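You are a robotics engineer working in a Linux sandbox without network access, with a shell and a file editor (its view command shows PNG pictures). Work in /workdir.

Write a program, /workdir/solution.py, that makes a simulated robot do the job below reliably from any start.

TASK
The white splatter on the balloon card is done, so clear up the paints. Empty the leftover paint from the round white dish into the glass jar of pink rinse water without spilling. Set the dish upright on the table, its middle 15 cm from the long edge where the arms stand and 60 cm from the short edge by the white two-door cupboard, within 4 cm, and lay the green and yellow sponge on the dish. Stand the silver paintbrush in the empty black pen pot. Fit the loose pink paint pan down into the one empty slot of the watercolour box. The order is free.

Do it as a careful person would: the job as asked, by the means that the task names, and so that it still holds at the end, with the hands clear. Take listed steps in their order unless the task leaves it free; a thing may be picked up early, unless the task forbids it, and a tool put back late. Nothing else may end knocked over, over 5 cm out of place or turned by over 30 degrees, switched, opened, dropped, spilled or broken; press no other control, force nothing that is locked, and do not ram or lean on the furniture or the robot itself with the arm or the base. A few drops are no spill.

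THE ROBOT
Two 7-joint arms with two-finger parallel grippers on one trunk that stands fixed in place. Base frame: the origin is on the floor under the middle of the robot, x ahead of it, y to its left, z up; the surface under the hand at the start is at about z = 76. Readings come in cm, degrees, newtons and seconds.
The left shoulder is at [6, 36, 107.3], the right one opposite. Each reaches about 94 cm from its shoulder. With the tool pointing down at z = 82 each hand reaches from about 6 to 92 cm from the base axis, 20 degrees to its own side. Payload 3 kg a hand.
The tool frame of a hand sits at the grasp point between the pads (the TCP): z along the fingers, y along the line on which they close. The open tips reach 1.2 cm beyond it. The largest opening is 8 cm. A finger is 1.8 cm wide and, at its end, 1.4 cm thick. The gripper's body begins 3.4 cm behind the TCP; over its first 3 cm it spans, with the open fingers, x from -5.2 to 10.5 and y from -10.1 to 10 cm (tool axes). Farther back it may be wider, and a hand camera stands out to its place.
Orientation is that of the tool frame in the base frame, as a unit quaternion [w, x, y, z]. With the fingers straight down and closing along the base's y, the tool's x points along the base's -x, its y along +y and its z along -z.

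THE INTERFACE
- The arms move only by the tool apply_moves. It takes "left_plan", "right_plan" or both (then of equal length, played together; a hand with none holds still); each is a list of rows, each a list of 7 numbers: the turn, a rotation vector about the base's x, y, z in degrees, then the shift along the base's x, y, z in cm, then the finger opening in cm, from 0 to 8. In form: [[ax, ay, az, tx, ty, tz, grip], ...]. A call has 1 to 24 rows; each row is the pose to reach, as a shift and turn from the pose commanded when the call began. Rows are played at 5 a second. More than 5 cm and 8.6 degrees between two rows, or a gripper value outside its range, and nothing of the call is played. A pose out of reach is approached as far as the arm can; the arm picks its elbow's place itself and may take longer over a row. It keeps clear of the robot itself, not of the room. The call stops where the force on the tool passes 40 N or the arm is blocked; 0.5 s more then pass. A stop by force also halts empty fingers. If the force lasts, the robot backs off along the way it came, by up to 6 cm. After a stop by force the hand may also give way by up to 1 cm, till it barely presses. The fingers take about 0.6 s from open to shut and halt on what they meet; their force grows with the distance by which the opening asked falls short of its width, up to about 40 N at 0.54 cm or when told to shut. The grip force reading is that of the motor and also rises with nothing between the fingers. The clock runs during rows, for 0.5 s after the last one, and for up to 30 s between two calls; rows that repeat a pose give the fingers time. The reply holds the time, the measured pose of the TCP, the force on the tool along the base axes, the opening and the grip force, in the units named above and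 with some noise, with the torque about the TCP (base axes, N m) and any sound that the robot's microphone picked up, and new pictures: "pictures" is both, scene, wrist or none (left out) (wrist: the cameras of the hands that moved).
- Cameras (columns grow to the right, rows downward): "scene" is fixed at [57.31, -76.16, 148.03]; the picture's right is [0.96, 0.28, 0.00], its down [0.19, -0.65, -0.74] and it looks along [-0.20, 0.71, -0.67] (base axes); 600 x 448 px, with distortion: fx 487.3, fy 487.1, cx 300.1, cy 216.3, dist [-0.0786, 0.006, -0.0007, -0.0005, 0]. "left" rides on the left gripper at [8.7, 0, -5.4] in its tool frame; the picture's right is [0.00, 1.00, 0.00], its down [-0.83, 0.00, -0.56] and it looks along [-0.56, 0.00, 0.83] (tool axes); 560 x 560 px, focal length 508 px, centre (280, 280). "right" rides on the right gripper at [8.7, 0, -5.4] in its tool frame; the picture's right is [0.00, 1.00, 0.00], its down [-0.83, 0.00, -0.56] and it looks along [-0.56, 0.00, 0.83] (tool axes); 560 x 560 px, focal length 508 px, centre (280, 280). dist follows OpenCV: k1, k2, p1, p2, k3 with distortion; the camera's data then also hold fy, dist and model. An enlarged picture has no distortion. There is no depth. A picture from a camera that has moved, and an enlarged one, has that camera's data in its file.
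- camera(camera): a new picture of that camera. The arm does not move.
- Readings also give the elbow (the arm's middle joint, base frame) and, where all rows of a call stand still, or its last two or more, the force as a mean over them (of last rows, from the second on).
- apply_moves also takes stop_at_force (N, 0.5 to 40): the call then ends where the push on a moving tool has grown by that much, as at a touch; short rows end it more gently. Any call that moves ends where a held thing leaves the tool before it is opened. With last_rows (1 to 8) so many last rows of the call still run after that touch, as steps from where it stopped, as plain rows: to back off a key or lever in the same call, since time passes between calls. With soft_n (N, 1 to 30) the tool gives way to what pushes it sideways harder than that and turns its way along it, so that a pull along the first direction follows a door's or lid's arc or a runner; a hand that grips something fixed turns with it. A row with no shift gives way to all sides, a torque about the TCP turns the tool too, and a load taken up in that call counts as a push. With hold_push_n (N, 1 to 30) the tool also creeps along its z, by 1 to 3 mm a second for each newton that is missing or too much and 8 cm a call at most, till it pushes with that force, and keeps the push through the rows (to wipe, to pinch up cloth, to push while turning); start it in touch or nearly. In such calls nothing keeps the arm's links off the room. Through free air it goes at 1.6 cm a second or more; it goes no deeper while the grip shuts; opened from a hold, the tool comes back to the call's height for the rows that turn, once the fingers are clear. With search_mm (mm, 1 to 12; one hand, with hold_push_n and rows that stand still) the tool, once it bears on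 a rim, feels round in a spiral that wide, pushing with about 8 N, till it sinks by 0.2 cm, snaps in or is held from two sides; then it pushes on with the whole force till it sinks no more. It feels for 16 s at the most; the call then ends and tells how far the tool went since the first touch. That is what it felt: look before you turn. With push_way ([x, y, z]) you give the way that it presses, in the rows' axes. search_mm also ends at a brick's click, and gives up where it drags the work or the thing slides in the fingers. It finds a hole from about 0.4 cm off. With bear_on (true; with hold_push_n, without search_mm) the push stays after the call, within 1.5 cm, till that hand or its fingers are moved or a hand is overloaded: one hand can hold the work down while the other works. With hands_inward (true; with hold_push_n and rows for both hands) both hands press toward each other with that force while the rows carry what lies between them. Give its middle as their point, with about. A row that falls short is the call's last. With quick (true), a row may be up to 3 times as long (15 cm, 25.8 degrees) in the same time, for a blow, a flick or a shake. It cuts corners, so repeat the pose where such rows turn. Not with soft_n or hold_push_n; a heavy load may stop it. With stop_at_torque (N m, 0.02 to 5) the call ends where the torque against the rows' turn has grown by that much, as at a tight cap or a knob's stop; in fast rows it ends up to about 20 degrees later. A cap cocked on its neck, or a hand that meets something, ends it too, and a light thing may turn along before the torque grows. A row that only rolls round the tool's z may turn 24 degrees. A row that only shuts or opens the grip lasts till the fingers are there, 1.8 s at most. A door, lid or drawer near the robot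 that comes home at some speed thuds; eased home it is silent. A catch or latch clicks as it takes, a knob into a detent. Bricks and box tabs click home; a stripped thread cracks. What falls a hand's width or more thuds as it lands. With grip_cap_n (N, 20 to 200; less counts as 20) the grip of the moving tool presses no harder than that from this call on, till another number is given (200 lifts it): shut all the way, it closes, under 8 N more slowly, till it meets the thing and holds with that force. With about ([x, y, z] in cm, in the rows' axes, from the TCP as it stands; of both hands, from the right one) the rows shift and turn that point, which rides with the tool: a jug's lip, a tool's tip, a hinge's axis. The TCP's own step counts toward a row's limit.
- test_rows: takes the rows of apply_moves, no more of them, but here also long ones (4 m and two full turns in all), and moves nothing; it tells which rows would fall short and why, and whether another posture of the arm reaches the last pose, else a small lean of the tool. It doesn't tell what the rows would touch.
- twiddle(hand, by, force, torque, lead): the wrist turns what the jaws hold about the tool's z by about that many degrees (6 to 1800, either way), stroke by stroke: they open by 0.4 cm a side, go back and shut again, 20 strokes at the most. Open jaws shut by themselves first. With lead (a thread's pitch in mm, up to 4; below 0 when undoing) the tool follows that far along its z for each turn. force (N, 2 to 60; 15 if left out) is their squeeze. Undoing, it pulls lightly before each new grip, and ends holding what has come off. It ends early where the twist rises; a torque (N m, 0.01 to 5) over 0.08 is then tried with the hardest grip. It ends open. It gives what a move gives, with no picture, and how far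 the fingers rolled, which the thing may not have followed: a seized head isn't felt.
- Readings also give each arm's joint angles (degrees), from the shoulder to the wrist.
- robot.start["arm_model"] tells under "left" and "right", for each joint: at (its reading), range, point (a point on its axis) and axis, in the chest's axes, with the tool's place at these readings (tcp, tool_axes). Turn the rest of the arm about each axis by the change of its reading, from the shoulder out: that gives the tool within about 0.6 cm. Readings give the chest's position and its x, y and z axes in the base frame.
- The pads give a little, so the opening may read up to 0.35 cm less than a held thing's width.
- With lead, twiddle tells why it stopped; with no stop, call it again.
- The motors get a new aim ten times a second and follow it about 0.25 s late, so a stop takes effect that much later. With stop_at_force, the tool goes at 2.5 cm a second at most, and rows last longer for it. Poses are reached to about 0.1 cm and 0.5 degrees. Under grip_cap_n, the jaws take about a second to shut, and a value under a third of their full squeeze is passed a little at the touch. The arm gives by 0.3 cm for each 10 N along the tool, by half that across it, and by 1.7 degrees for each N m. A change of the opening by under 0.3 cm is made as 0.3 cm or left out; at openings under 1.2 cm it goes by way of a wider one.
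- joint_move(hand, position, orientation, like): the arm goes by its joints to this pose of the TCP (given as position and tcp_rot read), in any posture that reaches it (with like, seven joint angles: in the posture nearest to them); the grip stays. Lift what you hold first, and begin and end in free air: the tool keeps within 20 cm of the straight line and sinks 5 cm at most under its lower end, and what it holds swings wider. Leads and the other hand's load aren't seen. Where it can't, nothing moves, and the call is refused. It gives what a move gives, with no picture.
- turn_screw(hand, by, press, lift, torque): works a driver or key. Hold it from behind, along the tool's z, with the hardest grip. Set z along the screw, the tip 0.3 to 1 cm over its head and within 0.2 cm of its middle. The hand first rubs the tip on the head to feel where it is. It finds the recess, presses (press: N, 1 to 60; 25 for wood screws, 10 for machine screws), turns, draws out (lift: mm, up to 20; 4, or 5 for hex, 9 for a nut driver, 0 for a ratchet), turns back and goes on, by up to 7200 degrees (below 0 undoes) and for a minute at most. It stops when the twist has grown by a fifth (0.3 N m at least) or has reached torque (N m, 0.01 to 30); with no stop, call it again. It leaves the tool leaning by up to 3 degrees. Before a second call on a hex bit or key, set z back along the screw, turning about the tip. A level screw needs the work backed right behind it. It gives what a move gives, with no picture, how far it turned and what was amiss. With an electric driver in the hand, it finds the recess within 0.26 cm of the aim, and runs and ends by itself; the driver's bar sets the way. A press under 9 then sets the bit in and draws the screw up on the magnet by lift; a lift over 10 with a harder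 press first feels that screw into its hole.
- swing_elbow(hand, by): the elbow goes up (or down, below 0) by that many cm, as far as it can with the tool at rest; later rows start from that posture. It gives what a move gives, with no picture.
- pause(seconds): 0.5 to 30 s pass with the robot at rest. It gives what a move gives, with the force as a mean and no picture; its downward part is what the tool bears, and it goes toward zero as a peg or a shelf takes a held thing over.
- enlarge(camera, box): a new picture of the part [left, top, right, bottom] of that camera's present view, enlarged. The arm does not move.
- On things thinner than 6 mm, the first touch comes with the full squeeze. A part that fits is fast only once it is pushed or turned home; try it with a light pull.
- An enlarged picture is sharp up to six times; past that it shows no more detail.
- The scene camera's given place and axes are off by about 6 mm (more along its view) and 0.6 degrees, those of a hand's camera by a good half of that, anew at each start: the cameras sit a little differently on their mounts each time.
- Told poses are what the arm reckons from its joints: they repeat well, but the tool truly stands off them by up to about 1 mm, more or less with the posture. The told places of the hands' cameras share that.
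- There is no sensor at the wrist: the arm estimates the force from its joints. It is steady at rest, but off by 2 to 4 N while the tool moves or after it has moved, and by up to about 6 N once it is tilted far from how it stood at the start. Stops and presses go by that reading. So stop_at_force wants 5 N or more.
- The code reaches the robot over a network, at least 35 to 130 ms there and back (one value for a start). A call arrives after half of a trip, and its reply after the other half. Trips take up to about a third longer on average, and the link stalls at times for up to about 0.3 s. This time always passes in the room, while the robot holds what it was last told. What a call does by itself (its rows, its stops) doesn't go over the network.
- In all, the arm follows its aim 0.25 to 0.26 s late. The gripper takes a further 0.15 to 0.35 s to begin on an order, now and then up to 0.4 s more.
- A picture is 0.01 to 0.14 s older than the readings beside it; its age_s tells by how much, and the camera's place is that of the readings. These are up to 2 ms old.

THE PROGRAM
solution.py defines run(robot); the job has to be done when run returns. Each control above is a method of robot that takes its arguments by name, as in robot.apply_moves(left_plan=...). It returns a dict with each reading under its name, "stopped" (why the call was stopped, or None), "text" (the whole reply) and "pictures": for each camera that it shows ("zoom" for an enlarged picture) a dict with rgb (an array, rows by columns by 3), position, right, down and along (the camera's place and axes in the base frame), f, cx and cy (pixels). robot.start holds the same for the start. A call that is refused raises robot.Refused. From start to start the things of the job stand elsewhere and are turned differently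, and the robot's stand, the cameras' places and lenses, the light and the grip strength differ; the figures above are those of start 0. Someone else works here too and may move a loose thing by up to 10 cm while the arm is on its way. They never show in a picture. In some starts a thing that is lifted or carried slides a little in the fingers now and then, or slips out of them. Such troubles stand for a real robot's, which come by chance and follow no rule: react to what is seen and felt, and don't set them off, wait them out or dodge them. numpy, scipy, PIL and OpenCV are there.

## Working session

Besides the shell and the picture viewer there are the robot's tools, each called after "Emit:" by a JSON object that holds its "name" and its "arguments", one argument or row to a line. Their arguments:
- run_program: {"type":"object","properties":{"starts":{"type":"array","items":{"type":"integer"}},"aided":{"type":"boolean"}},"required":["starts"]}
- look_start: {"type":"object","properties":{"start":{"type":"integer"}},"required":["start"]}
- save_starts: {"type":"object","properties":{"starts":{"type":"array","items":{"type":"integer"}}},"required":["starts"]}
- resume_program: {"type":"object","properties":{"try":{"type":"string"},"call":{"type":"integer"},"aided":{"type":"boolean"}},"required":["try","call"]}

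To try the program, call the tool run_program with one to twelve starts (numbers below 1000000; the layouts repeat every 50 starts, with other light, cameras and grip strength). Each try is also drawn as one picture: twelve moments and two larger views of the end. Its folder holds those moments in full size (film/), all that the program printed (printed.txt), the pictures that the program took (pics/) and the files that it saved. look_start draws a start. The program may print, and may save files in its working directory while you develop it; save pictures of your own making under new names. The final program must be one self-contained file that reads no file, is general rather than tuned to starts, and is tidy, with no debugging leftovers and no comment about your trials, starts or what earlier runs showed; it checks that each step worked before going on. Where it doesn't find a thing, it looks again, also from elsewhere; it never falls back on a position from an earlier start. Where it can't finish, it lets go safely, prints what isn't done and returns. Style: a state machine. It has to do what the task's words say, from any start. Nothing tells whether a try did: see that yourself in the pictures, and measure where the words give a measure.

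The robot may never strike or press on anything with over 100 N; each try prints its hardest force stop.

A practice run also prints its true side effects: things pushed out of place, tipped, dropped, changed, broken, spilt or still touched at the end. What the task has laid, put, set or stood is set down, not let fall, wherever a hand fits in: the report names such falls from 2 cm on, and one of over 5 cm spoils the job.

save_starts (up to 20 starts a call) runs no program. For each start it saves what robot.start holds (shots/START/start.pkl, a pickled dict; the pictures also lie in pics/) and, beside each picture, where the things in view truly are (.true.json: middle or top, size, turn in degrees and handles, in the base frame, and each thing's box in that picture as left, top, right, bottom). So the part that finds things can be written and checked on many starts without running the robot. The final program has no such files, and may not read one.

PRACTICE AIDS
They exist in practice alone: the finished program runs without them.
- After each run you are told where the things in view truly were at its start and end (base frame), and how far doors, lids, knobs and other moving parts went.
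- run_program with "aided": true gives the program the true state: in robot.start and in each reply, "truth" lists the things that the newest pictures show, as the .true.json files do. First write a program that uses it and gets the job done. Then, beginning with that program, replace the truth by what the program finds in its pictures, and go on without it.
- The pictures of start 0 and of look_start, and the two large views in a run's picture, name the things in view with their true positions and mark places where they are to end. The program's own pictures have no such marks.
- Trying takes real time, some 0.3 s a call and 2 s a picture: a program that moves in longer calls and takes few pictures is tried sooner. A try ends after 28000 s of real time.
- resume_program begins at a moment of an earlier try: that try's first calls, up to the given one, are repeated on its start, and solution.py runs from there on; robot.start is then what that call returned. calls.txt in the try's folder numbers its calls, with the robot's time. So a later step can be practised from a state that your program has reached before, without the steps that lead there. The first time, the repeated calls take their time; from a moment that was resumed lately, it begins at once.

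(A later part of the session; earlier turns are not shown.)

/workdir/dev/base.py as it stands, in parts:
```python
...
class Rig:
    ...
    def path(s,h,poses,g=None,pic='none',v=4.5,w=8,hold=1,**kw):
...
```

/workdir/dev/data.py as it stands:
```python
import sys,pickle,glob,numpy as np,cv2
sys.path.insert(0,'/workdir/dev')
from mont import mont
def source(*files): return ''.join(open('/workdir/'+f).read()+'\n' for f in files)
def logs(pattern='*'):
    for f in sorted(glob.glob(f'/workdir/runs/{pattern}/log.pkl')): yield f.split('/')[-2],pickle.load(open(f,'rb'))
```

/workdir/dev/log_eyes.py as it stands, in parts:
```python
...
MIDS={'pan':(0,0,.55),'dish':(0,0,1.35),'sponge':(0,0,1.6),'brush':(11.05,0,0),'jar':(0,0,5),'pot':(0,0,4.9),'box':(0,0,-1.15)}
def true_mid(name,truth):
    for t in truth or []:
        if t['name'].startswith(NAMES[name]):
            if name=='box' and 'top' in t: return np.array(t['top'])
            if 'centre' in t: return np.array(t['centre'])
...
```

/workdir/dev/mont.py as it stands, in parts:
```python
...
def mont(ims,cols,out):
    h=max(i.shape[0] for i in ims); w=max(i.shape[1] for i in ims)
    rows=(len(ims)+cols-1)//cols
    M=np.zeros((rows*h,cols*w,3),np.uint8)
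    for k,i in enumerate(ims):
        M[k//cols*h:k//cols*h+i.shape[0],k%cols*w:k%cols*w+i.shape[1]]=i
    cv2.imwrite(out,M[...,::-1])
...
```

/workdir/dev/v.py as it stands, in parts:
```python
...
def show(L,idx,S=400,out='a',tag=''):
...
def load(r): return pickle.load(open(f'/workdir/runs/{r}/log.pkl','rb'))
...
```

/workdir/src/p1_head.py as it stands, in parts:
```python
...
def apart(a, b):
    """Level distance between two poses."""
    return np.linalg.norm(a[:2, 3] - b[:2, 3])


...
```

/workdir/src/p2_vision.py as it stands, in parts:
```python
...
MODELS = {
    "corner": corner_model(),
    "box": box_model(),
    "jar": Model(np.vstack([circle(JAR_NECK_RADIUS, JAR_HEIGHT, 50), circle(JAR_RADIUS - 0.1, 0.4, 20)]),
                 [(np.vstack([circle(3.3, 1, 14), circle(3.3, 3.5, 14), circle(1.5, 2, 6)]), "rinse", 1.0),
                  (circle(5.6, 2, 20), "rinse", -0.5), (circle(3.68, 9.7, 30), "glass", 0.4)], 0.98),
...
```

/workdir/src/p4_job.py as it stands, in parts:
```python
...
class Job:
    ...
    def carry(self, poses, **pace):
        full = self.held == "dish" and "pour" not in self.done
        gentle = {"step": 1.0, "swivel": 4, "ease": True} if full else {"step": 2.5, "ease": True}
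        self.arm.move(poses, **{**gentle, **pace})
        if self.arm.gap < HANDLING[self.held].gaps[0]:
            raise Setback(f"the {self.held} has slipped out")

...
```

Emit:
{"name": "run_program", "arguments": {
  "starts": [70,71,72,73,74,75,76,78],
  "aided": true
}}

```text
start 70: the program ran to its end; ended at 420 s after 234 calls; force stops 0; side effects: none; picture: runs/025_start70/film.png
truly, at the start (base frame, cm): rose paint pan middle [35.3, -26.1, 76.6], turned -112.0 degrees; slot of the rose pan in the watercolour box top [78.6, -5.0, 76.8], turned -60.0 degrees; mixing dish middle [26.5, -0.5, 77.4], turned 100.0 degrees; rinsing jar middle [40.9, 15.6, 81.0], turned -95.0 degrees; craft table top [67.0, -20.0, 76.0], turned -90.0 degrees; round paintbrush middle [67.6, -20.1, 77.7], turned 90.0 degrees; pen pot top [30.8, 28.6, 76.4], turned 75.0 degrees; sponge middle [27.3, -19.9, 77.6]; ochre paint pan middle [56.7, 7.8, 77.3], turned -60.0 degrees; cobalt paint pan middle [60.4, 9.9, 77.3], turned -60.0 degrees; olive paint pan middle [64.0, 12.0, 77.3], turned -60.0 degrees; pen pot middle [30.8, 28.6, 80.9], turned 75.0 degrees; rust paint pan middle [59.4, 3.0, 77.4], turned -60.0 degrees; violet paint pan middle [63.1, 5.1, 77.4], turned -60.0 degrees; crimson paint pan middle [67.7, 14.1, 77.3], turned -60.0 degrees; pine paint pan middle [66.7, 7.2, 77.4], turned -60.0 degrees
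truly, at the end (base frame, cm): rose paint pan middle [78.6, -4.9, 77.4], turned 120.0 degrees; slot of the rose pan in the watercolour box top [78.5, -5.0, 76.8], turned -60.0 degrees; mixing dish middle [38.3, 4.6, 77.4], turned 82.0 degrees; rinsing jar middle [40.9, 15.6, 81.0], turned -95.0 degrees; craft table top [67.0, -20.0, 76.0], turned -90.0 degrees; round paintbrush middle [29.6, 30.8, 85.3], turned 121.0 degrees; pen pot top [30.9, 28.5, 76.4], turned 75.0 degrees; sponge middle [38.3, 4.6, 80.4]
[cam 1.19 [-0.1  0.3 -0.5]] [cam 1.09 [-0.2 -0.1 -0.3]] @27:take_pan @40:fit_pan {fake box 3 2} [find_slot False #12] [no box #12] [find_slot False #13] [rel [ 0.07 -0.11 -0.29]] [rel [ 0.06 -0.06 -0.08]] @65:take_dish {fake dish -5 -4} [no dish #21] pour: the dish is not where it was seen
@94:pour {fake jar -1 -6} [no jar #28] @125:set_dish @139:take_sponge {fake sponge 6 1} sponge: the sponge is not where it was seen
@154:lay_sponge @170:take_brush @191:stand_brush @207:inspect @230:park calls 234 wall 518 cpu 63

start 71: the program ran to its end; ended at 386 s after 222 calls; force stops 0; side effects: none; picture: runs/025_start71/film.png
truly, at the start (base frame, cm): rose paint pan middle [48.5, -34.6, 76.6], turned 152.0 degrees; slot of the rose pan in the watercolour box top [73.6, -5.0, 76.8], turned -60.0 degrees; mixing dish middle [36.1, -2.9, 77.4], turned 71.0 degrees; rinsing jar middle [30.5, 18.7, 81.0], turned 168.0 degrees; craft table top [62.0, -20.0, 76.0], turned -90.0 degrees; round paintbrush middle [62.6, -20.1, 77.7], turned 90.0 degrees; sponge middle [38.4, -24.4, 77.6]; olive paint pan middle [59.0, 12.0, 77.3], turned -60.0 degrees; cobalt paint pan middle [55.4, 9.9, 77.3], turned -60.0 degrees; crimson paint pan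 middle [62.7, 14.1, 77.3], turned -60.0 degrees; ochre paint pan middle [51.7, 7.8, 77.3], turned -60.0 degrees; pine paint pan middle [61.7, 7.2, 77.4], turned -60.0 degrees; violet paint pan middle [58.1, 5.1, 77.4], turned -60.0 degrees; orange paint pan middle [65.4, 9.3, 77.3], turned -60.0 degrees; rust paint pan middle [54.4, 3.0, 77.4], turned -60.0 degrees; teal paint pan middle [64.5, 2.4, 77.4], turned -60.0 degrees
truly, at the end (base frame, cm): rose paint pan middle [73.4, -5.1, 77.4], turned -60.0 degrees; slot of the rose pan in the watercolour box top [73.4, -5.1, 76.8], turned -61.0 degrees; mixing dish middle [33.1, 4.9, 77.4], turned 55.0 degrees; rinsing jar middle [30.5, 18.7, 81.0], turned 168.0 degrees; craft table top [62.0, -20.0, 76.0], turned -90.0 degrees; round paintbrush middle [37.2, 36.4, 85.3], turned 121.0 degrees; pen pot top [38.5, 34.2, 76.4], turned -18.0 degrees; sponge middle [33.1, 5.0, 80.4]; happy birthday stamp middle [52.5, -67.0, 77.4], turned -86.0 degrees
truly, parts that move: water mister trigger turns from 0 (shut) to 20 (open) degrees: -0 at the start, -0 to -0 on the way, -0 at the end
[cam 1.13 [-0.1  0.1 -0.5]] [cam 1.14 [ 0.4  0.2 -0.3]] @27:take_pan @39:fit_pan {fake box -4 -1} [find_slot False #12] [no box #12] [find_slot False #13] [rel [-0.13 -0.02 -0.27]] [rel [-0.09 -0.04 -0.05]] @63:take_dish {fake dish -5 3} pour: the dish is not where it was seen
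@84:pour {fake jar -4 -1} [find jar off [1.55 0.78 0.  ] #27] @112:set_dish @126:take_sponge {fake sponge -1 8} sponge: the sponge is not where it was seen
@141:lay_sponge {fake dish 3 2} @163:take_brush {fake brush -7 -5} brush: the brush is not where it was seen
@179:stand_brush {fake pot 1 4} @199:inspect @218:park calls 222 wall 539 cpu 70

start 72: the program ran to its end; ended at 404 s after 232 calls; force stops 0; side effects: none; picture: runs/025_start72/film.png
truly, at the start (base frame, cm): rose paint pan middle [39.3, -30.7, 76.6], turned -12.0 degrees; slot of the rose pan in the watercolour box top [78.6, -5.0, 76.8], turned -60.0 degrees; mixing dish middle [37.8, -2.1, 77.4], turned -106.0 degrees; rinsing jar middle [29.3, 40.6, 81.0], turned 35.0 degrees; craft table top [67.0, -20.0, 76.0], turned -90.0 degrees; round paintbrush middle [67.6, -20.2, 77.7], turned 90.0 degrees; pen pot top [52.1, 25.0, 76.4], turned 115.0 degrees; sponge middle [26.9, -12.3, 77.6]; pen pot middle [52.1, 25.0, 80.9], turned 115.0 degrees; balloon card middle [64.6, -18.8, 76.0], turned -90.0 degrees
truly, at the end (base frame, cm): rose paint pan middle [78.5, -5.1, 77.4], turned 119.0 degrees; slot of the rose pan in the watercolour box top [78.5, -5.1, 76.8], turned -61.0 degrees; mixing dish middle [37.7, 5.0, 77.4], turned -114.0 degrees; rinsing jar middle [29.3, 40.6, 81.0], turned 35.0 degrees; craft table top [67.0, -20.0, 76.0], turned -90.0 degrees; round paintbrush middle [51.7, 27.6, 85.3], turned 100.0 degrees; pen pot top [52.1, 25.0, 76.4], turned 115.0 degrees; sponge middle [37.7, 5.1, 80.4]
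truly, parts that move: water mister trigger turns from 0 (shut) to 20 (open) degrees: -0 at the start, -0 to -0 on the way, -0 at the end
[cam 1.15 [ 0.   0.4 -0.9]] [cam 1.10 [-0.1  0.5  0.2]] @27:take_pan @39:fit_pan {fake box 4 3} [find_slot False #12] [no box #12] [find_slot False #13] [rel [-0.02 -0.13 -0.18]] [rel [ 0.01 -0.08 -0.03]] @63:take_dish {fake dish 4 -2} pour: the dish is not where it was seen
@85:pour {fake jar -5 3} @114:set_dish @129:take_sponge {fake sponge 2 -8} sponge: the sponge is not where it was seen
@144:lay_sponge {fake dish 0 -4} @165:take_brush @185:stand_brush {fake pot -3 -5} @205:inspect @228:park calls 232 wall 516 cpu 66

start 73: the program ran to its end; ended at 441 s after 231 calls; force stops 0; side effects: none; picture: runs/025_start73/film.png
truly, at the start (base frame, cm): rose paint pan middle [43.0, 10.4, 76.6], turned 90.0 degrees; slot of the rose pan in the watercolour box top [73.6, 0.0, 76.8], turned -60.0 degrees; mixing dish middle [22.7, 3.9, 77.4], turned -47.0 degrees; rinsing jar middle [39.3, 45.4, 81.0], turned 176.0 degrees; craft table top [62.0, -15.0, 76.0], turned -90.0 degrees; round paintbrush middle [62.6, -15.2, 77.7], turned 90.0 degrees; pen pot top [27.9, 26.3, 76.4], turned -97.0 degrees; sponge middle [22.7, -18.5, 77.6]; balloon card middle [59.6, -13.8, 76.0], turned -90.0 degrees; white paint pan middle [62.6, -6.3, 77.4], turned -60.0 degrees; purple paint pan middle [66.2, -4.2, 77.4], turned -60.0 degrees; black paint pan middle [59.8, -1.5, 77.4], turned -60.0 degrees; sky blue paint pan middle [69.9, -2.1, 77.4], turned -60.0 degrees; indigo paint pan middle [63.5, 0.6, 77.4], turned -60.0 degrees; black ink pad lid middle [79.0, -14.0, 77.3], turned -86.0 degrees; berry ink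 pad lid middle [78.8, -24.5, 77.3], turned -95.0 degrees
truly, at the end (base frame, cm): rose paint pan middle [73.4, 0.0, 77.4], turned 120.0 degrees; slot of the rose pan in the watercolour box top [73.4, 0.0, 76.8], turned -61.0 degrees; mixing dish middle [33.1, 9.8, 77.4], turned -29.0 degrees; rinsing jar middle [39.3, 45.4, 81.0], turned 176.0 degrees; craft table top [62.0, -15.0, 76.0], turned -90.0 degrees; round paintbrush middle [26.0, 27.7, 85.3], turned 141.0 degrees; pen pot top [28.1, 26.1, 76.4], turned -97.0 degrees; sponge middle [33.3, 10.1, 80.4]; happy birthday stamp middle [52.5, -62.0, 77.4], turned -86.0 degrees
truly, parts that move: stamp press lid turns from 0 (shut) to 178 (open) degrees: -0.2 at the start, -0.2 to -0.2 on the way, -0.2 at the end; chalk drawer slides from 0 (shut) to 105 (open) mm: 0 at the start, 0 to 0 on the way, 0 at the end
[cam 1.11 [0.1 0.2 0.2]] [cam 1.14 [ 0.2  0.1 -0.1]] @27:take_pan @39:fit_pan {fake box -9 -1} [find_slot False #12] [no box #12] [find_slot False #13] [rel [-0.06  0.07 -0.23]] [rel [-0.09  0.03  0.04]] @62:take_dish @80:pour {fake jar -6 1} @109:set_dish @124:take_sponge {fake sponge -7 -5} @124:relay-sponge sponge: there is no spot to lay the sponge on
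@124:recover @124:take_sponge @148:lay_sponge {fake dish -3 -7} [no dish #45] [stay dish 0.70 n425 #52] @171:take_brush @183:stand_brush {fake pot 2 6} @203:inspect @225:park calls 231 wall 586 cpu 110

start 74: the program ran to its end; ended at 554 s after 317 calls; force stops 0; side effects: none; picture: runs/025_start74/film.png
truly, at the start (base frame, cm): rose paint pan middle [20.8, -11.9, 76.6], turned -3.0 degrees; slot of the rose pan in the watercolour box top [73.6, -5.0, 76.8], turned -60.0 degrees; mixing dish middle [39.8, -16.3, 77.4], turned 4.0 degrees; rinsing jar middle [34.3, 21.9, 81.0], turned 117.0 degrees; craft table top [62.0, -20.0, 76.0], turned -90.0 degrees; round paintbrush middle [62.6, -20.1, 77.7], turned 90.0 degrees; pen pot top [67.4, 24.3, 76.4], turned -151.0 degrees; sponge middle [34.6, -28.0, 77.6]; pen pot middle [67.4, 24.3, 80.9], turned -151.0 degrees
truly, at the end (base frame, cm): rose paint pan middle [73.5, -5.0, 77.4], turned -60.0 degrees; slot of the rose pan in the watercolour box top [73.5, -5.0, 76.8], turned -60.0 degrees; mixing dish middle [33.1, 5.1, 77.4], turned 8.0 degrees; rinsing jar middle [34.3, 21.9, 81.0], turned 117.0 degrees; craft table top [62.0, -20.0, 76.0], turned -90.0 degrees; round paintbrush middle [67.7, 26.6, 85.3], turned 82.0 degrees; pen pot top [67.4, 24.0, 76.4], turned -151.0 degrees; sponge middle [33.3, 5.1, 80.4]; happy birthday stamp middle [52.5, -67.0, 77.4], turned -86.0 degrees
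truly, parts that move: water mister trigger turns from 0 (shut) to 20 (open) degrees: -0 at the start, -0 to -0 on the way, -0 at the end
[cam 1.12 [ 0.1  0.2 -0.3]] [cam 1.13 [-0.1  0.3  0. ]] @27:take_pan @46:fit_pan {fake box 4 5} [find_slot False #12] [no box #12] [find_slot False #13] [rel [ 0.04  0.   -0.26]] [rel [ 0.05  0.   -0.04]] @70:take_dish {fake dish -5 -0} pour: the dish is not where it was seen
@86:pour {fake jar -1 4} @115:set_dish @129:take_sponge {fake sponge 6 -6} sponge: the sponge is not where it was seen
   stop @142 apply_moves stopped in row 1 (left hand): the held thing left the tool; the commanded pose is now the 
@146:lay_sponge {fake dish 3 -4} [stay dish 0.16 n1465 #51] sponge: the dish may have been moved
@161:lay_sponge [no dish #54] [no dish #55] sponge: the dish is no longer where it was
@168:recover @181:take_sponge sponge: the dish has been moved
@192:recover @192:take_dish @208:set_dish @223:take_sponge @242:lay_sponge @259:take_brush @271:stand_brush {fake pot -3 5} @291:inspect @312:park calls 317 wall 658 cpu 80

start 75: the program ran to its end; ended at 418 s after 228 calls; force stops 0; side effects: none; picture: runs/025_start75/film.png
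truly, at the start (base frame, cm): rose paint pan middle [44.9, -33.2, 76.6], turned 116.0 degrees; slot of the rose pan in the watercolour box top [73.6, -5.0, 76.8], turned -60.0 degrees; mixing dish middle [40.1, 4.2, 77.4], turned 103.0 degrees; rinsing jar middle [34.0, 23.9, 81.0], turned -160.0 degrees; craft table top [62.0, -20.0, 76.0], turned -90.0 degrees; round paintbrush middle [62.6, -20.1, 77.7], turned 90.0 degrees; pen pot top [51.0, 26.7, 76.4], turned 129.0 degrees; sponge middle [41.4, -12.0, 77.6]; pen pot middle [51.0, 26.7, 80.9], turned 129.0 degrees; olive paint pan middle [59.0, 12.0, 77.3], turned -60.0 degrees; cobalt paint pan middle [55.4, 9.9, 77.3], turned -60.0 degrees; crimson paint pan middle [62.7, 14.1, 77.3], turned -60.0 degrees; ochre paint pan middle [51.7, 7.8, 77.3], turned -60.0 degrees; pine paint pan middle [61.7, 7.2, 77.4], turned -60.0 degrees; violet paint pan middle [58.1, 5.1, 77.4], turned -60.0 degrees; orange paint pan middle [65.4, 9.3, 77.3], turned -60.0 degrees
truly, at the end (base frame, cm): rose paint pan middle [73.6, -5.0, 77.4], turned -60.0 degrees; slot of the rose pan in the watercolour box top [73.5, -5.0, 76.8], turned -60.0 degrees; mixing dish middle [32.6, 4.8, 77.4], turned 121.0 degrees; rinsing jar middle [34.0, 23.9, 81.0], turned -160.0 degrees; craft table top [62.0, -20.0, 76.0], turned -90.0 degrees; round paintbrush middle [50.6, 29.3, 85.3], turned 100.0 degrees; pen pot top [51.0, 26.7, 76.4], turned 129.0 degrees; sponge middle [32.5, 5.0, 80.4]
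truly, parts that move: water mister trigger turns from 0 (shut) to 20 (open) degrees: -0 at the start, -0 to -0 on the way, -0 at the end; stamp press lid turns from 0 (shut) to 178 (open) degrees: -0.2 at the start, -0.2 to -0.2 on the way, -0.2 at the end
[cam 1.14 [0.3 0.  0.3]] [cam 1.11 [-0.4  0.3 -0.3]] @27:take_pan @40:fit_pan {fake box 3 1} [find_slot False #12] [no box #12] [find_slot False #13] [rel [-0.02 -0.07 -0.22]] [rel [-0.08  0.02 -0.03]] @64:take_dish @83:pour {fake jar -3 -3} [no jar #26] [stay jar 0.68 n2821 #36] @115:set_dish @129:take_sponge @140:lay_sponge @156:take_brush {fake brush 4 -2} brush: the brush is not where it was seen
@192:stand_brush @208:inspect @223:park calls 228 wall 505 cpu 65

start 76: the program ran to its end; ended at 357 s after 203 calls; force stops 0; side effects: none; picture: runs/025_start76/film.png
truly, at the start (base frame, cm): rose paint pan middle [36.5, -34.1, 76.6], turned -20.0 degrees; slot of the rose pan in the watercolour box top [73.6, 0.0, 76.8], turned -60.0 degrees; mixing dish middle [36.2, -2.8, 77.4], turned -90.0 degrees; rinsing jar middle [38.2, 38.9, 81.0], turned 156.0 degrees; craft table top [62.0, -15.0, 76.0], turned -90.0 degrees; round paintbrush middle [62.6, -15.2, 77.7], turned 90.0 degrees; sponge middle [31.6, -13.5, 77.6]; pen pot middle [54.5, 31.1, 80.9], turned -127.0 degrees; crimson paint pan middle [62.7, 19.0, 77.3], turned -60.0 degrees; olive paint pan middle [59.0, 17.0, 77.3], turned -60.0 degrees; clean water jar middle [80.0, 35.0, 80.2], turned -90.0 degrees; cobalt paint pan middle [55.4, 14.9, 77.3], turned -60.0 degrees; orange paint pan middle [65.4, 14.3, 77.3], turned -60.0 degrees; pine paint pan middle [61.7, 12.2, 77.4], turned -60.0 degrees; large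 wash brush middle [76.3, 56.6, 86.3], turned -74.0 degrees; ochre paint pan middle [51.7, 12.8, 77.3], turned -60.0 degrees
truly, at the end (base frame, cm): rose paint pan middle [73.4, 0.0, 77.4], turned 119.0 degrees; slot of the rose pan in the watercolour box top [73.4, 0.0, 76.8], turned -61.0 degrees; mixing dish middle [33.0, 9.9, 77.4], turned -89.0 degrees; rinsing jar middle [38.2, 38.9, 81.0], turned 156.0 degrees; craft table top [62.0, -15.0, 76.0], turned -90.0 degrees; round paintbrush middle [53.9, 33.5, 85.3], turned 103.0 degrees; pen pot top [54.5, 31.0, 76.4], turned -127.0 degrees; sponge middle [33.0, 9.9, 80.4]; happy birthday stamp middle [52.5, -62.0, 77.4], turned -86.0 degrees
truly, parts that move: water mister trigger turns from 0 (shut) to 20 (open) degrees: -0 at the start, -0 to -0 on the way, -0 at the end; chalk drawer slides from 0 (shut) to 105 (open) mm: 0 at the start, 0 to 0 on the way, 0 at the end
[cam 1.12 [0.  0.3 0.5]] [cam 1.10 [ 0.5  0.  -0.1]] @27:take_pan @39:fit_pan [rel [-0.07 -0.1  -0.02]] @56:take_dish {fake dish -3 -1} pour: the dish is not where it was seen
@79:pour {fake jar -3 -3} [find jar off [1.29 1.4  0.  ] #23] @103:set_dish @117:take_sponge {fake sponge -7 6} sponge: the sponge is not where it was seen
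@132:lay_sponge @148:take_brush @160:stand_brush @176:inspect @198:park calls 203 wall 431 cpu 60

start 78: the program ran to its end; ended at 406 s after 228 calls; force stops 0; side effects: none; picture: runs/025_start78/film.png
truly, at the start (base frame, cm): rose paint pan middle [45.6, -15.2, 76.6], turned 169.0 degrees; slot of the rose pan in the watercolour box top [83.6, -15.0, 76.8], turned -60.0 degrees; mixing dish middle [34.1, -5.3, 77.4], turned 161.0 degrees; rinsing jar middle [39.4, 25.3, 81.0], turned 22.0 degrees; craft table top [72.0, -30.0, 76.0], turned -90.0 degrees; round paintbrush middle [72.6, -30.1, 77.7], turned 90.0 degrees; pen pot top [60.0, 16.0, 76.4], turned -41.0 degrees; sponge middle [35.1, -18.6, 77.6]; pen pot middle [60.0, 16.0, 80.9], turned -41.0 degrees
truly, at the end (base frame, cm): rose paint pan middle [83.5, -15.0, 77.4], turned -60.0 degrees; slot of the rose pan in the watercolour box top [83.5, -15.0, 76.8], turned -60.0 degrees; mixing dish middle [42.8, -5.2, 77.4], turned 161.0 degrees; rinsing jar middle [39.4, 25.3, 81.0], turned 22.0 degrees; craft table top [72.0, -30.0, 76.0], turned -90.0 degrees; round paintbrush middle [59.4, 18.5, 85.3], turned 102.0 degrees; pen pot top [60.0, 16.0, 76.4], turned -41.0 degrees; sponge middle [42.9, -5.0, 80.4]
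truly, parts that move: water mister trigger turns from 0 (shut) to 20 (open) degrees: -0 at the start, -0 to -0 on the way, -0 at the end
[cam 1.16 [0.1 0.1 0.5]] [cam 1.13 [-0.1  0.2 -0.2]] @27:take_pan @39:fit_pan {fake box -1 7} [find_slot False #12] [no box #12] [find_slot False #13] [rel [ 0.12  0.14 -0.13]] [rel [0.01 0.08 0.03]] @63:take_dish {fake dish -3 6} pour: the dish is not where it was seen
@84:pour {fake jar 9 3} [find jar off [-0.78 -0.26  0.  ] #27] @112:set_dish @127:take_sponge {fake sponge 3 2} sponge: the sponge is not where it was seen
@142:lay_sponge {fake dish 8 -1} [no dish #46] @165:take_brush {fake brush -6 2} brush: the brush is not where it was seen
@189:stand_brush @205:inspect @222:park calls 228 wall 501 cpu 66
```

```bash
cd /workdir && export OMP_NUM_THREADS=1 OPENBLAS_NUM_THREADS=1 && rm -rf runs/025*/pics; python3 - <<'E'
import sys; sys.path.insert(0,'dev')
from v import *
L=load('025_start74')
for i in range(44,62): print(i,L[i]['mode'],L[i]['call'],true_mid('dish',L[i]['truth']),true_mid('sponge',L[i]['truth']),L[i]['tool'][:3,3])
ims=show(load('025_start76'),[23],400,None)+show(load('025_start71'),[27,30],400,None)+show(load('025_start78'),[27],400,None)+show(L,[46,49,50,51,53,54,55,57],400,None)
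mont(ims,4,'/workdir/view/a.png')
E
```

```text
44 sponge_is_held 150 [33.   4.9 77.4] [37.6  1.  91.5] [37.58  0.99 92.3 ]
45 watch 151 [33.   4.9 77.4] [37.6  1.  91.5] [ 16.6  -64.67 102.92]
46 look_at 152 [33.   4.9 77.4] [37.6  1.  91.5] [37.58  0.99 92.3 ]
47 sponge_is_held 155 [33.   4.9 77.4] [34.6  5.4 91.6] [34.58  5.36 92.31]
48 watch 156 [33.   4.9 77.4] [34.6  5.4 91.5] [ 16.61 -64.65 102.92]
49 look_at 157 [33.   4.9 77.4] [34.6  5.4 91.5] [34.58  5.36 92.31]
50 watch 159 [33.   4.9 77.4] [32.9  4.8 91.5] [ 16.6  -64.67 102.92]
51 watch 161 [38.4  9.8 77.4] [32.9  4.8 85.2] [ 16.59 -64.67 102.92]
52 sponge_is_held 164 [38.4  9.8 77.4] [34.6  5.4 91.6] [34.58  5.41 92.35]
53 watch 165 [38.4  9.8 77.4] [34.6  5.4 91.6] [ 16.59 -64.67 102.92]
54 look_at 166 [38.4  9.8 77.4] [34.6  5.4 91.6] [34.58  5.41 92.35]
55 look_at 168 [38.4  9.8 77.4] [ 29.2   3.5 107. ] [ 29.21   3.49 107.81]
56 sponge_is_held 170 [38.4  9.8 77.4] [ 29.2   3.5 107. ] [ 29.22   3.5  107.79]
57 sponge_is_held 174 [38.4  9.8 77.4] [ 35.4 -28.   91.5] [ 35.44 -27.98  92.34]
58 overview 184 [38.4  9.8 77.4] [ 34.7 -28.1  77.6] [ 36.54   2.71 116.65]
59 overview 192 [38.4  9.8 77.4] [ 34.7 -28.1  77.6] [ 38.28 -30.12 116.69]
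60 overview 195 [38.4  9.8 77.4] [ 34.7 -28.1  77.6] [ 38.54 -30.02 116.68]
61 look_at 201 [38.4  9.8 77.4] [ 34.7 -28.1  77.6] [44.19  1.5  91.1 ]
```

View /workdir/view/a.png

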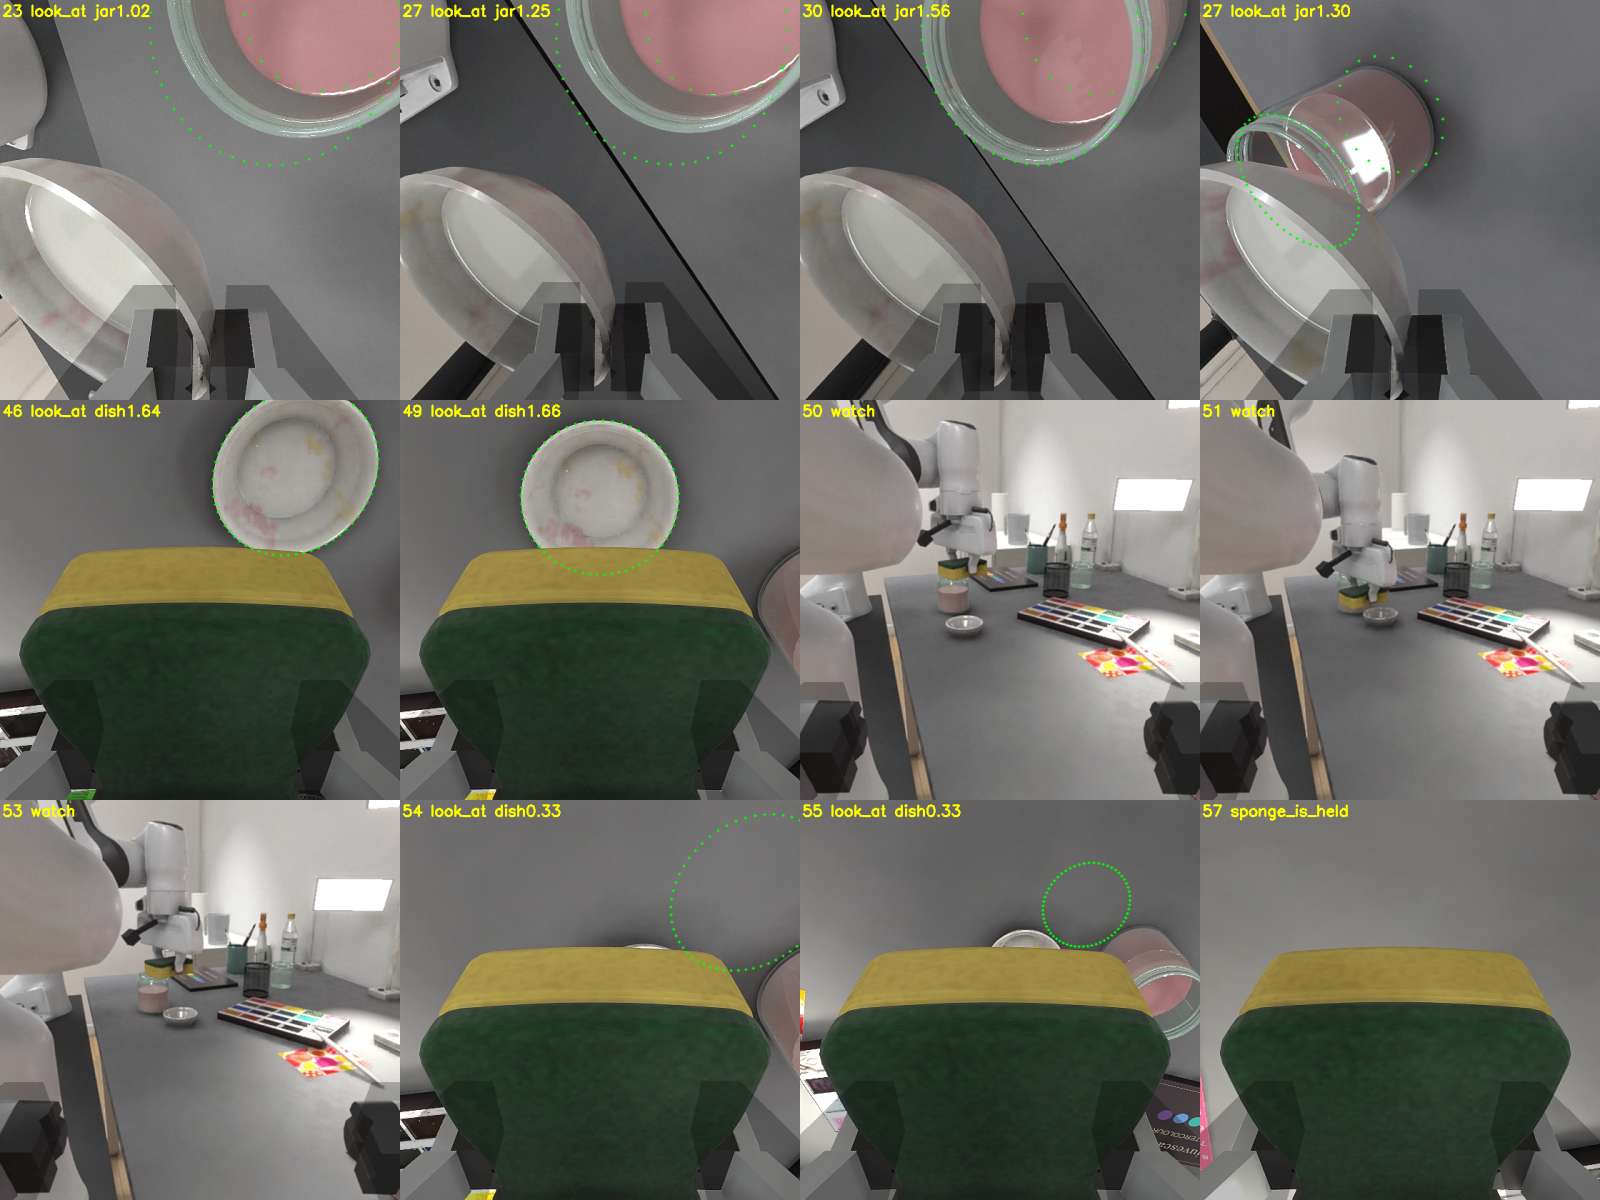

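```bash
cd /workdir && export OMP_NUM_THREADS=1 OPENBLAS_NUM_THREADS=1 && cat > dev/t1.py <<'E'
from v import *
from collections import defaultdict
B=defaultdict(list); S=defaultdict(list)
for r,L in logs('02[1-9]*'):
    for k in MODELS:
        B[k].append((round(max([s for e in L[:7] for kk,s,p in e['fits'] if kk==k],default=0),2),r[2:].replace('_start','s')))
    if r<'025':
      for i,e in enumerate(L[:-1]):
        for n,name,res in e['notes']:
            if n in('find','find_slot') and res and e['held']:
                name=name or 'box'; S[name].append(round(apart(e['places'][name],L[i+1]['places'][name]),2))
for k in B: print(k,'%.2f'%(1.2*MODELS[k].enough),sorted(B[k])[:5])
for k in S: print(k,sorted(S[k])[::-1][:8],np.median(S[k]))
E
python3 dev/t1.py; python3 dev/stats.py '02[3-5]*' | cut -c1-200
```

```text
corner 1.62 [(1.77, '2s27'), (1.79, '3s27'), (1.81, '3s50'), (1.84, '1s14'), (1.85, '4s61')]
box 1.32 [(1.6, '1s19'), (1.61, '2s27'), (1.61, '5s75'), (1.62, '2s21'), (1.62, '2s25')]
jar 1.18 [(1.29, '3s27'), (1.35, '2s27'), (1.49, '2s18'), (1.53, '2s29'), (1.53, '4s68')]
pot 0.90 [(1.0, '2s29'), (1.0, '4s68'), (1.01, '1s13'), (1.01, '2s18'), (1.02, '4s63')]
dish 1.62 [(1.72, '5s70'), (1.74, '2s20'), (1.84, '5s74'), (1.86, '1s12'), (1.86, '1s14')]
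sponge 1.10 [(1.09, '2s22'), (1.35, '3s54'), (1.41, '5s74'), (1.42, '5s78'), (1.43, '5s71')]
pan 1.30 [(1.47, '5s74'), (1.49, '3s57'), (1.5, '2s20'), (1.52, '2s28'), (1.52, '3s56')]
brush 1.60 [(1.81, '5s73'), (1.83, '2s25'), (1.83, '4s65'), (1.84, '1s13'), (1.84, '3s52')]
box [np.float64(0.6), np.float64(0.56), np.float64(0.53), np.float64(0.48), np.float64(0.48), np.float64(0.42), np.float64(0.39), np.float64(0.39)] 0.26
jar [np.float64(0.63), np.float64(0.55), np.float64(0.53), np.float64(0.52), np.float64(0.51), np.float64(0.5), np.float64(0.49), np.float64(0.49)] 0.295
dish [np.float64(0.27), np.float64(0.23), np.float64(0.23), np.float64(0.22), np.float64(0.22), np.float64(0.21), np.float64(0.21), np.float64(0.21)] 0.14
pot [np.float64(0.64), np.float64(0.58), np.float64(0.56), np.float64(0.5), np.float64(0.49), np.float64(0.44), np.float64(0.43), np.float64(0.42)] 0.26
('box', 'look+pan') 1.1 right n=10 med 1.47 0.79(5s78#12) 0.95(5s71#12) 1.05(5s73#12) | wrong 1.25(5s71#13) 1.21(5s73#13)
('box', 'over') 1.1 right n=57 med 1.65 1.19(3s50#3) 1.23(3s56#3) 1.27(3s57#3) | wrong 1.29(3s50#6) 1.26(3s57#6)
('brush', 'look') 1.33 right n=63 med 1.69 1.50(3s50#43) 1.50(5s72#55) 1.52(4s63#43) | wrong 1.74(3s54#44) 1.69(5s71#54)
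('brush', 'over') 1.33 right n=39 med 1.86 1.17(4s68#5) 1.18(4s62#5) 1.20(4s60#5) | wrong 1.48(4s69#3) 1.46(3s57#3)
('corner', 'over') 1.35 right n=29 med 1.98 1.79(3s27#1) 1.81(3s50#1) 1.85(4s61#1) | wrong 1.69(5s78#1) 1.66(5s78#2)
('dish', 'look') 1.35 right n=70 med 1.67 1.20(5s70#21) 1.46(5s78#21) 1.51(3s51#22) | wrong 0.58(3s27#36) 0.57(3s58#17)
('dish', 'look+sponge') 1.35 right n=37 med 1.71 1.19(5s78#46) 1.29(5s73#45) 1.61(5s73#49) | wrong 0.55(5s73#46) 0.52(5s78#47)
('dish', 'over') 1.35 right n=93 med 1.89 1.16(5s74#6) 1.33(5s73#5) 1.35(3s51#6) | wrong 0.99(3s27#3) 0.92(4s64#3)
('jar', 'look+dish') 0.98 right n=36 med 1.44 1.01(5s76#23) 1.30(5s78#27) 1.36(3s56#28) | wrong 1.02(5s75#30) 1.01(4s61#22)
('jar', 'over') 0.98 right n=58 med 1.56 0.69(5s75#1) 0.74(5s72#2) 0.76(5s71#3) | wrong 1.03(4s62#2) 0.99(3s51#1)
('pan', 'look') 1.08 right n=62 med 1.59 1.26(3s52#8) 1.30(3s27#7) 1.38(4s65#8) | wrong 1.12(5s76#7) 0.95(5s75#7)
('pan', 'over') 1.08 right n=79 med 1.51 0.67(3s27#69) 0.84(5s75#6) 0.93(5s72#6) | wrong 1.06(4s68#3) 1.06(4s64#3)
('pot', 'look+brush') 0.75 right n=33 med 1.17 1.00(4s62#45) 1.01(5s73#57) 1.05(5s72#57) | wrong 0.65(5s71#60) 0.64(4s59#45)
('pot', 'over') 0.75 right n=78 med 1.03 0.54(3s57#2) 0.55(4s62#2) 0.58(3s27#2) | wrong 0.94(4s66#3) 0.69(5s73#1)
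('sponge', 'lay_') 0.92 right n=29 med 1.37 1.31(4s64#41) 1.31(5s74#75) 1.33(4s68#41) | wrong 0.77(5s72#53) 0.77(5s70#52)
('sponge', 'look') 0.92 right n=66 med 1.30 1.10(5s72#40) 1.12(3s55#33) 1.15(3s50#33) | wrong 0.83(3s57#33) 0.82(4s67#33)
('sponge', 'over') 0.92 right n=74 med 1.46 0.32(4s64#2) 0.34(4s65#6) 0.47(5s76#2) | wrong 0.70(5s72#2) 0.62(3s53#5)
```

```bash
cd /workdir && export OMP_NUM_THREADS=1 OPENBLAS_NUM_THREADS=1 && cat > dev/t1.py <<'E'
from v import *
M={}
for r,L in logs('02[1-9]*'):
    for k in MODELS:
        g,b=[0],[(0,0)]
        for i,e in enumerate(L[:7]):
            ts=[true_mid(k,q['truth']) for q in L[:7]] if k!='corner' else [np.array(t['top'])+(-44,85,0) for q in L[:5] for t in q['truth'] or [] if t['name']=='craft table']
            ts=[t for t in ts if t is not None]
            for kk,s,p in e['fits']:
                if kk==k:
                    d=np.linalg.norm((ts[0]-carry(p,MIDS.get(k,(0,0,0))))[:2])
                    if d<1.6: g.append(s)
                    elif d>2.5: b.append((s,i))
        M.setdefault(k,[]).append((round(max(g)-max(b)[0],2),round(max(g),2),r[2:].replace('_start','s'),max(b)[1]))
for k in M: print(k,sorted(M[k])[:5])
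E
python3 dev/t1.py
```

```text
corner [(0.22, 1.77, '2s27', 2), (0.23, 1.79, '3s27', 2), (0.24, 1.93, '5s78', 1), (0.28, 1.95, '2s28', 1), (0.37, 1.84, '1s14', 2)]
box [(0.43, 1.71, '3s50', 6), (0.45, 1.71, '3s57', 6), (0.47, 1.72, '4s66', 6), (0.49, 1.74, '1s16', 6), (0.5, 1.7, '3s56', 6)]
jar [(0.48, 1.29, '3s27', 1), (0.52, 1.54, '4s62', 2), (0.55, 1.35, '2s27', 1), (0.62, 1.56, '3s53', 2), (0.62, 1.61, '3s51', 1)]
pot [(0.34, 1.0, '2s29', 2), (0.35, 1.02, '4s63', 2), (0.36, 1.0, '4s68', 2), (0.37, 1.01, '1s13', 2), (0.37, 1.01, '2s18', 2)]
dish [(0.87, 1.91, '2s27', 3), (0.9, 1.72, '5s70', 6), (0.9, 1.74, '2s20', 6), (0.93, 1.92, '3s27', 3), (0.95, 1.86, '4s69', 3)]
sponge [(0.4, 1.09, '2s22', 2), (0.77, 1.47, '5s72', 2), (0.8, 1.46, '2s18', 5), (0.82, 1.46, '1s10', 2), (0.83, 1.45, '3s53', 5)]
pan [(0.47, 1.57, '2s26', 3), (0.5, 1.56, '4s64', 3), (0.51, 1.57, '4s68', 3), (0.52, 1.47, '5s74', 6), (0.57, 1.52, '3s56', 6)]
brush [(0.39, 1.84, '3s57', 3), (0.39, 1.87, '4s69', 3), (0.41, 1.84, '3s52', 3), (0.42, 1.86, '3s56', 5), (0.43, 1.83, '2s25', 3)]
```

```bash
cd /workdir && export OMP_NUM_THREADS=1 OPENBLAS_NUM_THREADS=1 && cat > dev/t1.py <<'E'
from v import *
import os
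A=[]
for d in sorted(os.listdir('/workdir/shots'),key=int):
    s=pickle.load(open(f'/workdir/shots/{d}/start.pkl','rb')); A.append([*s['left_position'],*s['right_position']])
print(np.min(A,0),np.max(A,0)); print(np.sort(np.array(A)[:,0]),np.sort(np.array(A)[:,3]))
E
python3 dev/t1.py; awk 'length>120{print FILENAME": "FNR": "length}' src/*.py; ls dev
```

```text
[ 45.75   7.96 114.83  44.68 -36.84 113.82] [ 67.31  35.3  123.55  63.76  -6.54 123.55]
[45.75 46.41 46.76 48.76 49.13 49.31 49.61 49.77 50.32 50.44 50.45 51.58 52.36 53.88 54.72 55.77 56.58 57.18 57.54 58.12 58.15 58.34 58.77 60.99 61.98 62.4  62.76 63.38 64.75 67.31] [44.68 45.47 45.9  45.93 46.74 48.01 48.01 48.06 48.87 50.57 51.41 52.12 52.45 52.56 52.59 53.23 53.23 54.74 56.62 56.84 56.93 57.94 58.43 58.47 59.79 59.99 60.94 62.63 63.4  63.76]
src/p2_vision.py: 72: 121
src/p2_vision.py: 74: 124
src/p2_vision.py: 84: 128
src/p2_vision.py: 104: 123
src/p2_vision.py: 113: 126
src/p2_vision.py: 221: 126
src/p2_vision.py: 289: 125
src/p2_vision.py: 311: 127
src/p2_vision.py: 345: 124
src/p2_vision.py: 370: 126
src/p4_job.py: 247: 121
src/p4_job.py: 425: 131
src/p4_job.py: 505: 124
src/p4_job.py: 558: 121
base.py
build.sh
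data.py
e1.py
e2.py
e3.py
e4.py
e5.py
e6.py
e7.py
ed.py
lg.py
log_eyes.py
m.py
mont.py
moved.py
offline.py
p2_old.py
p4_old.py
replay.py
res1.py
stats.py
stress.py
t1.py
t2.py
tri.py
truth_eyes.py
v.py
veval.py
wrap.py
```

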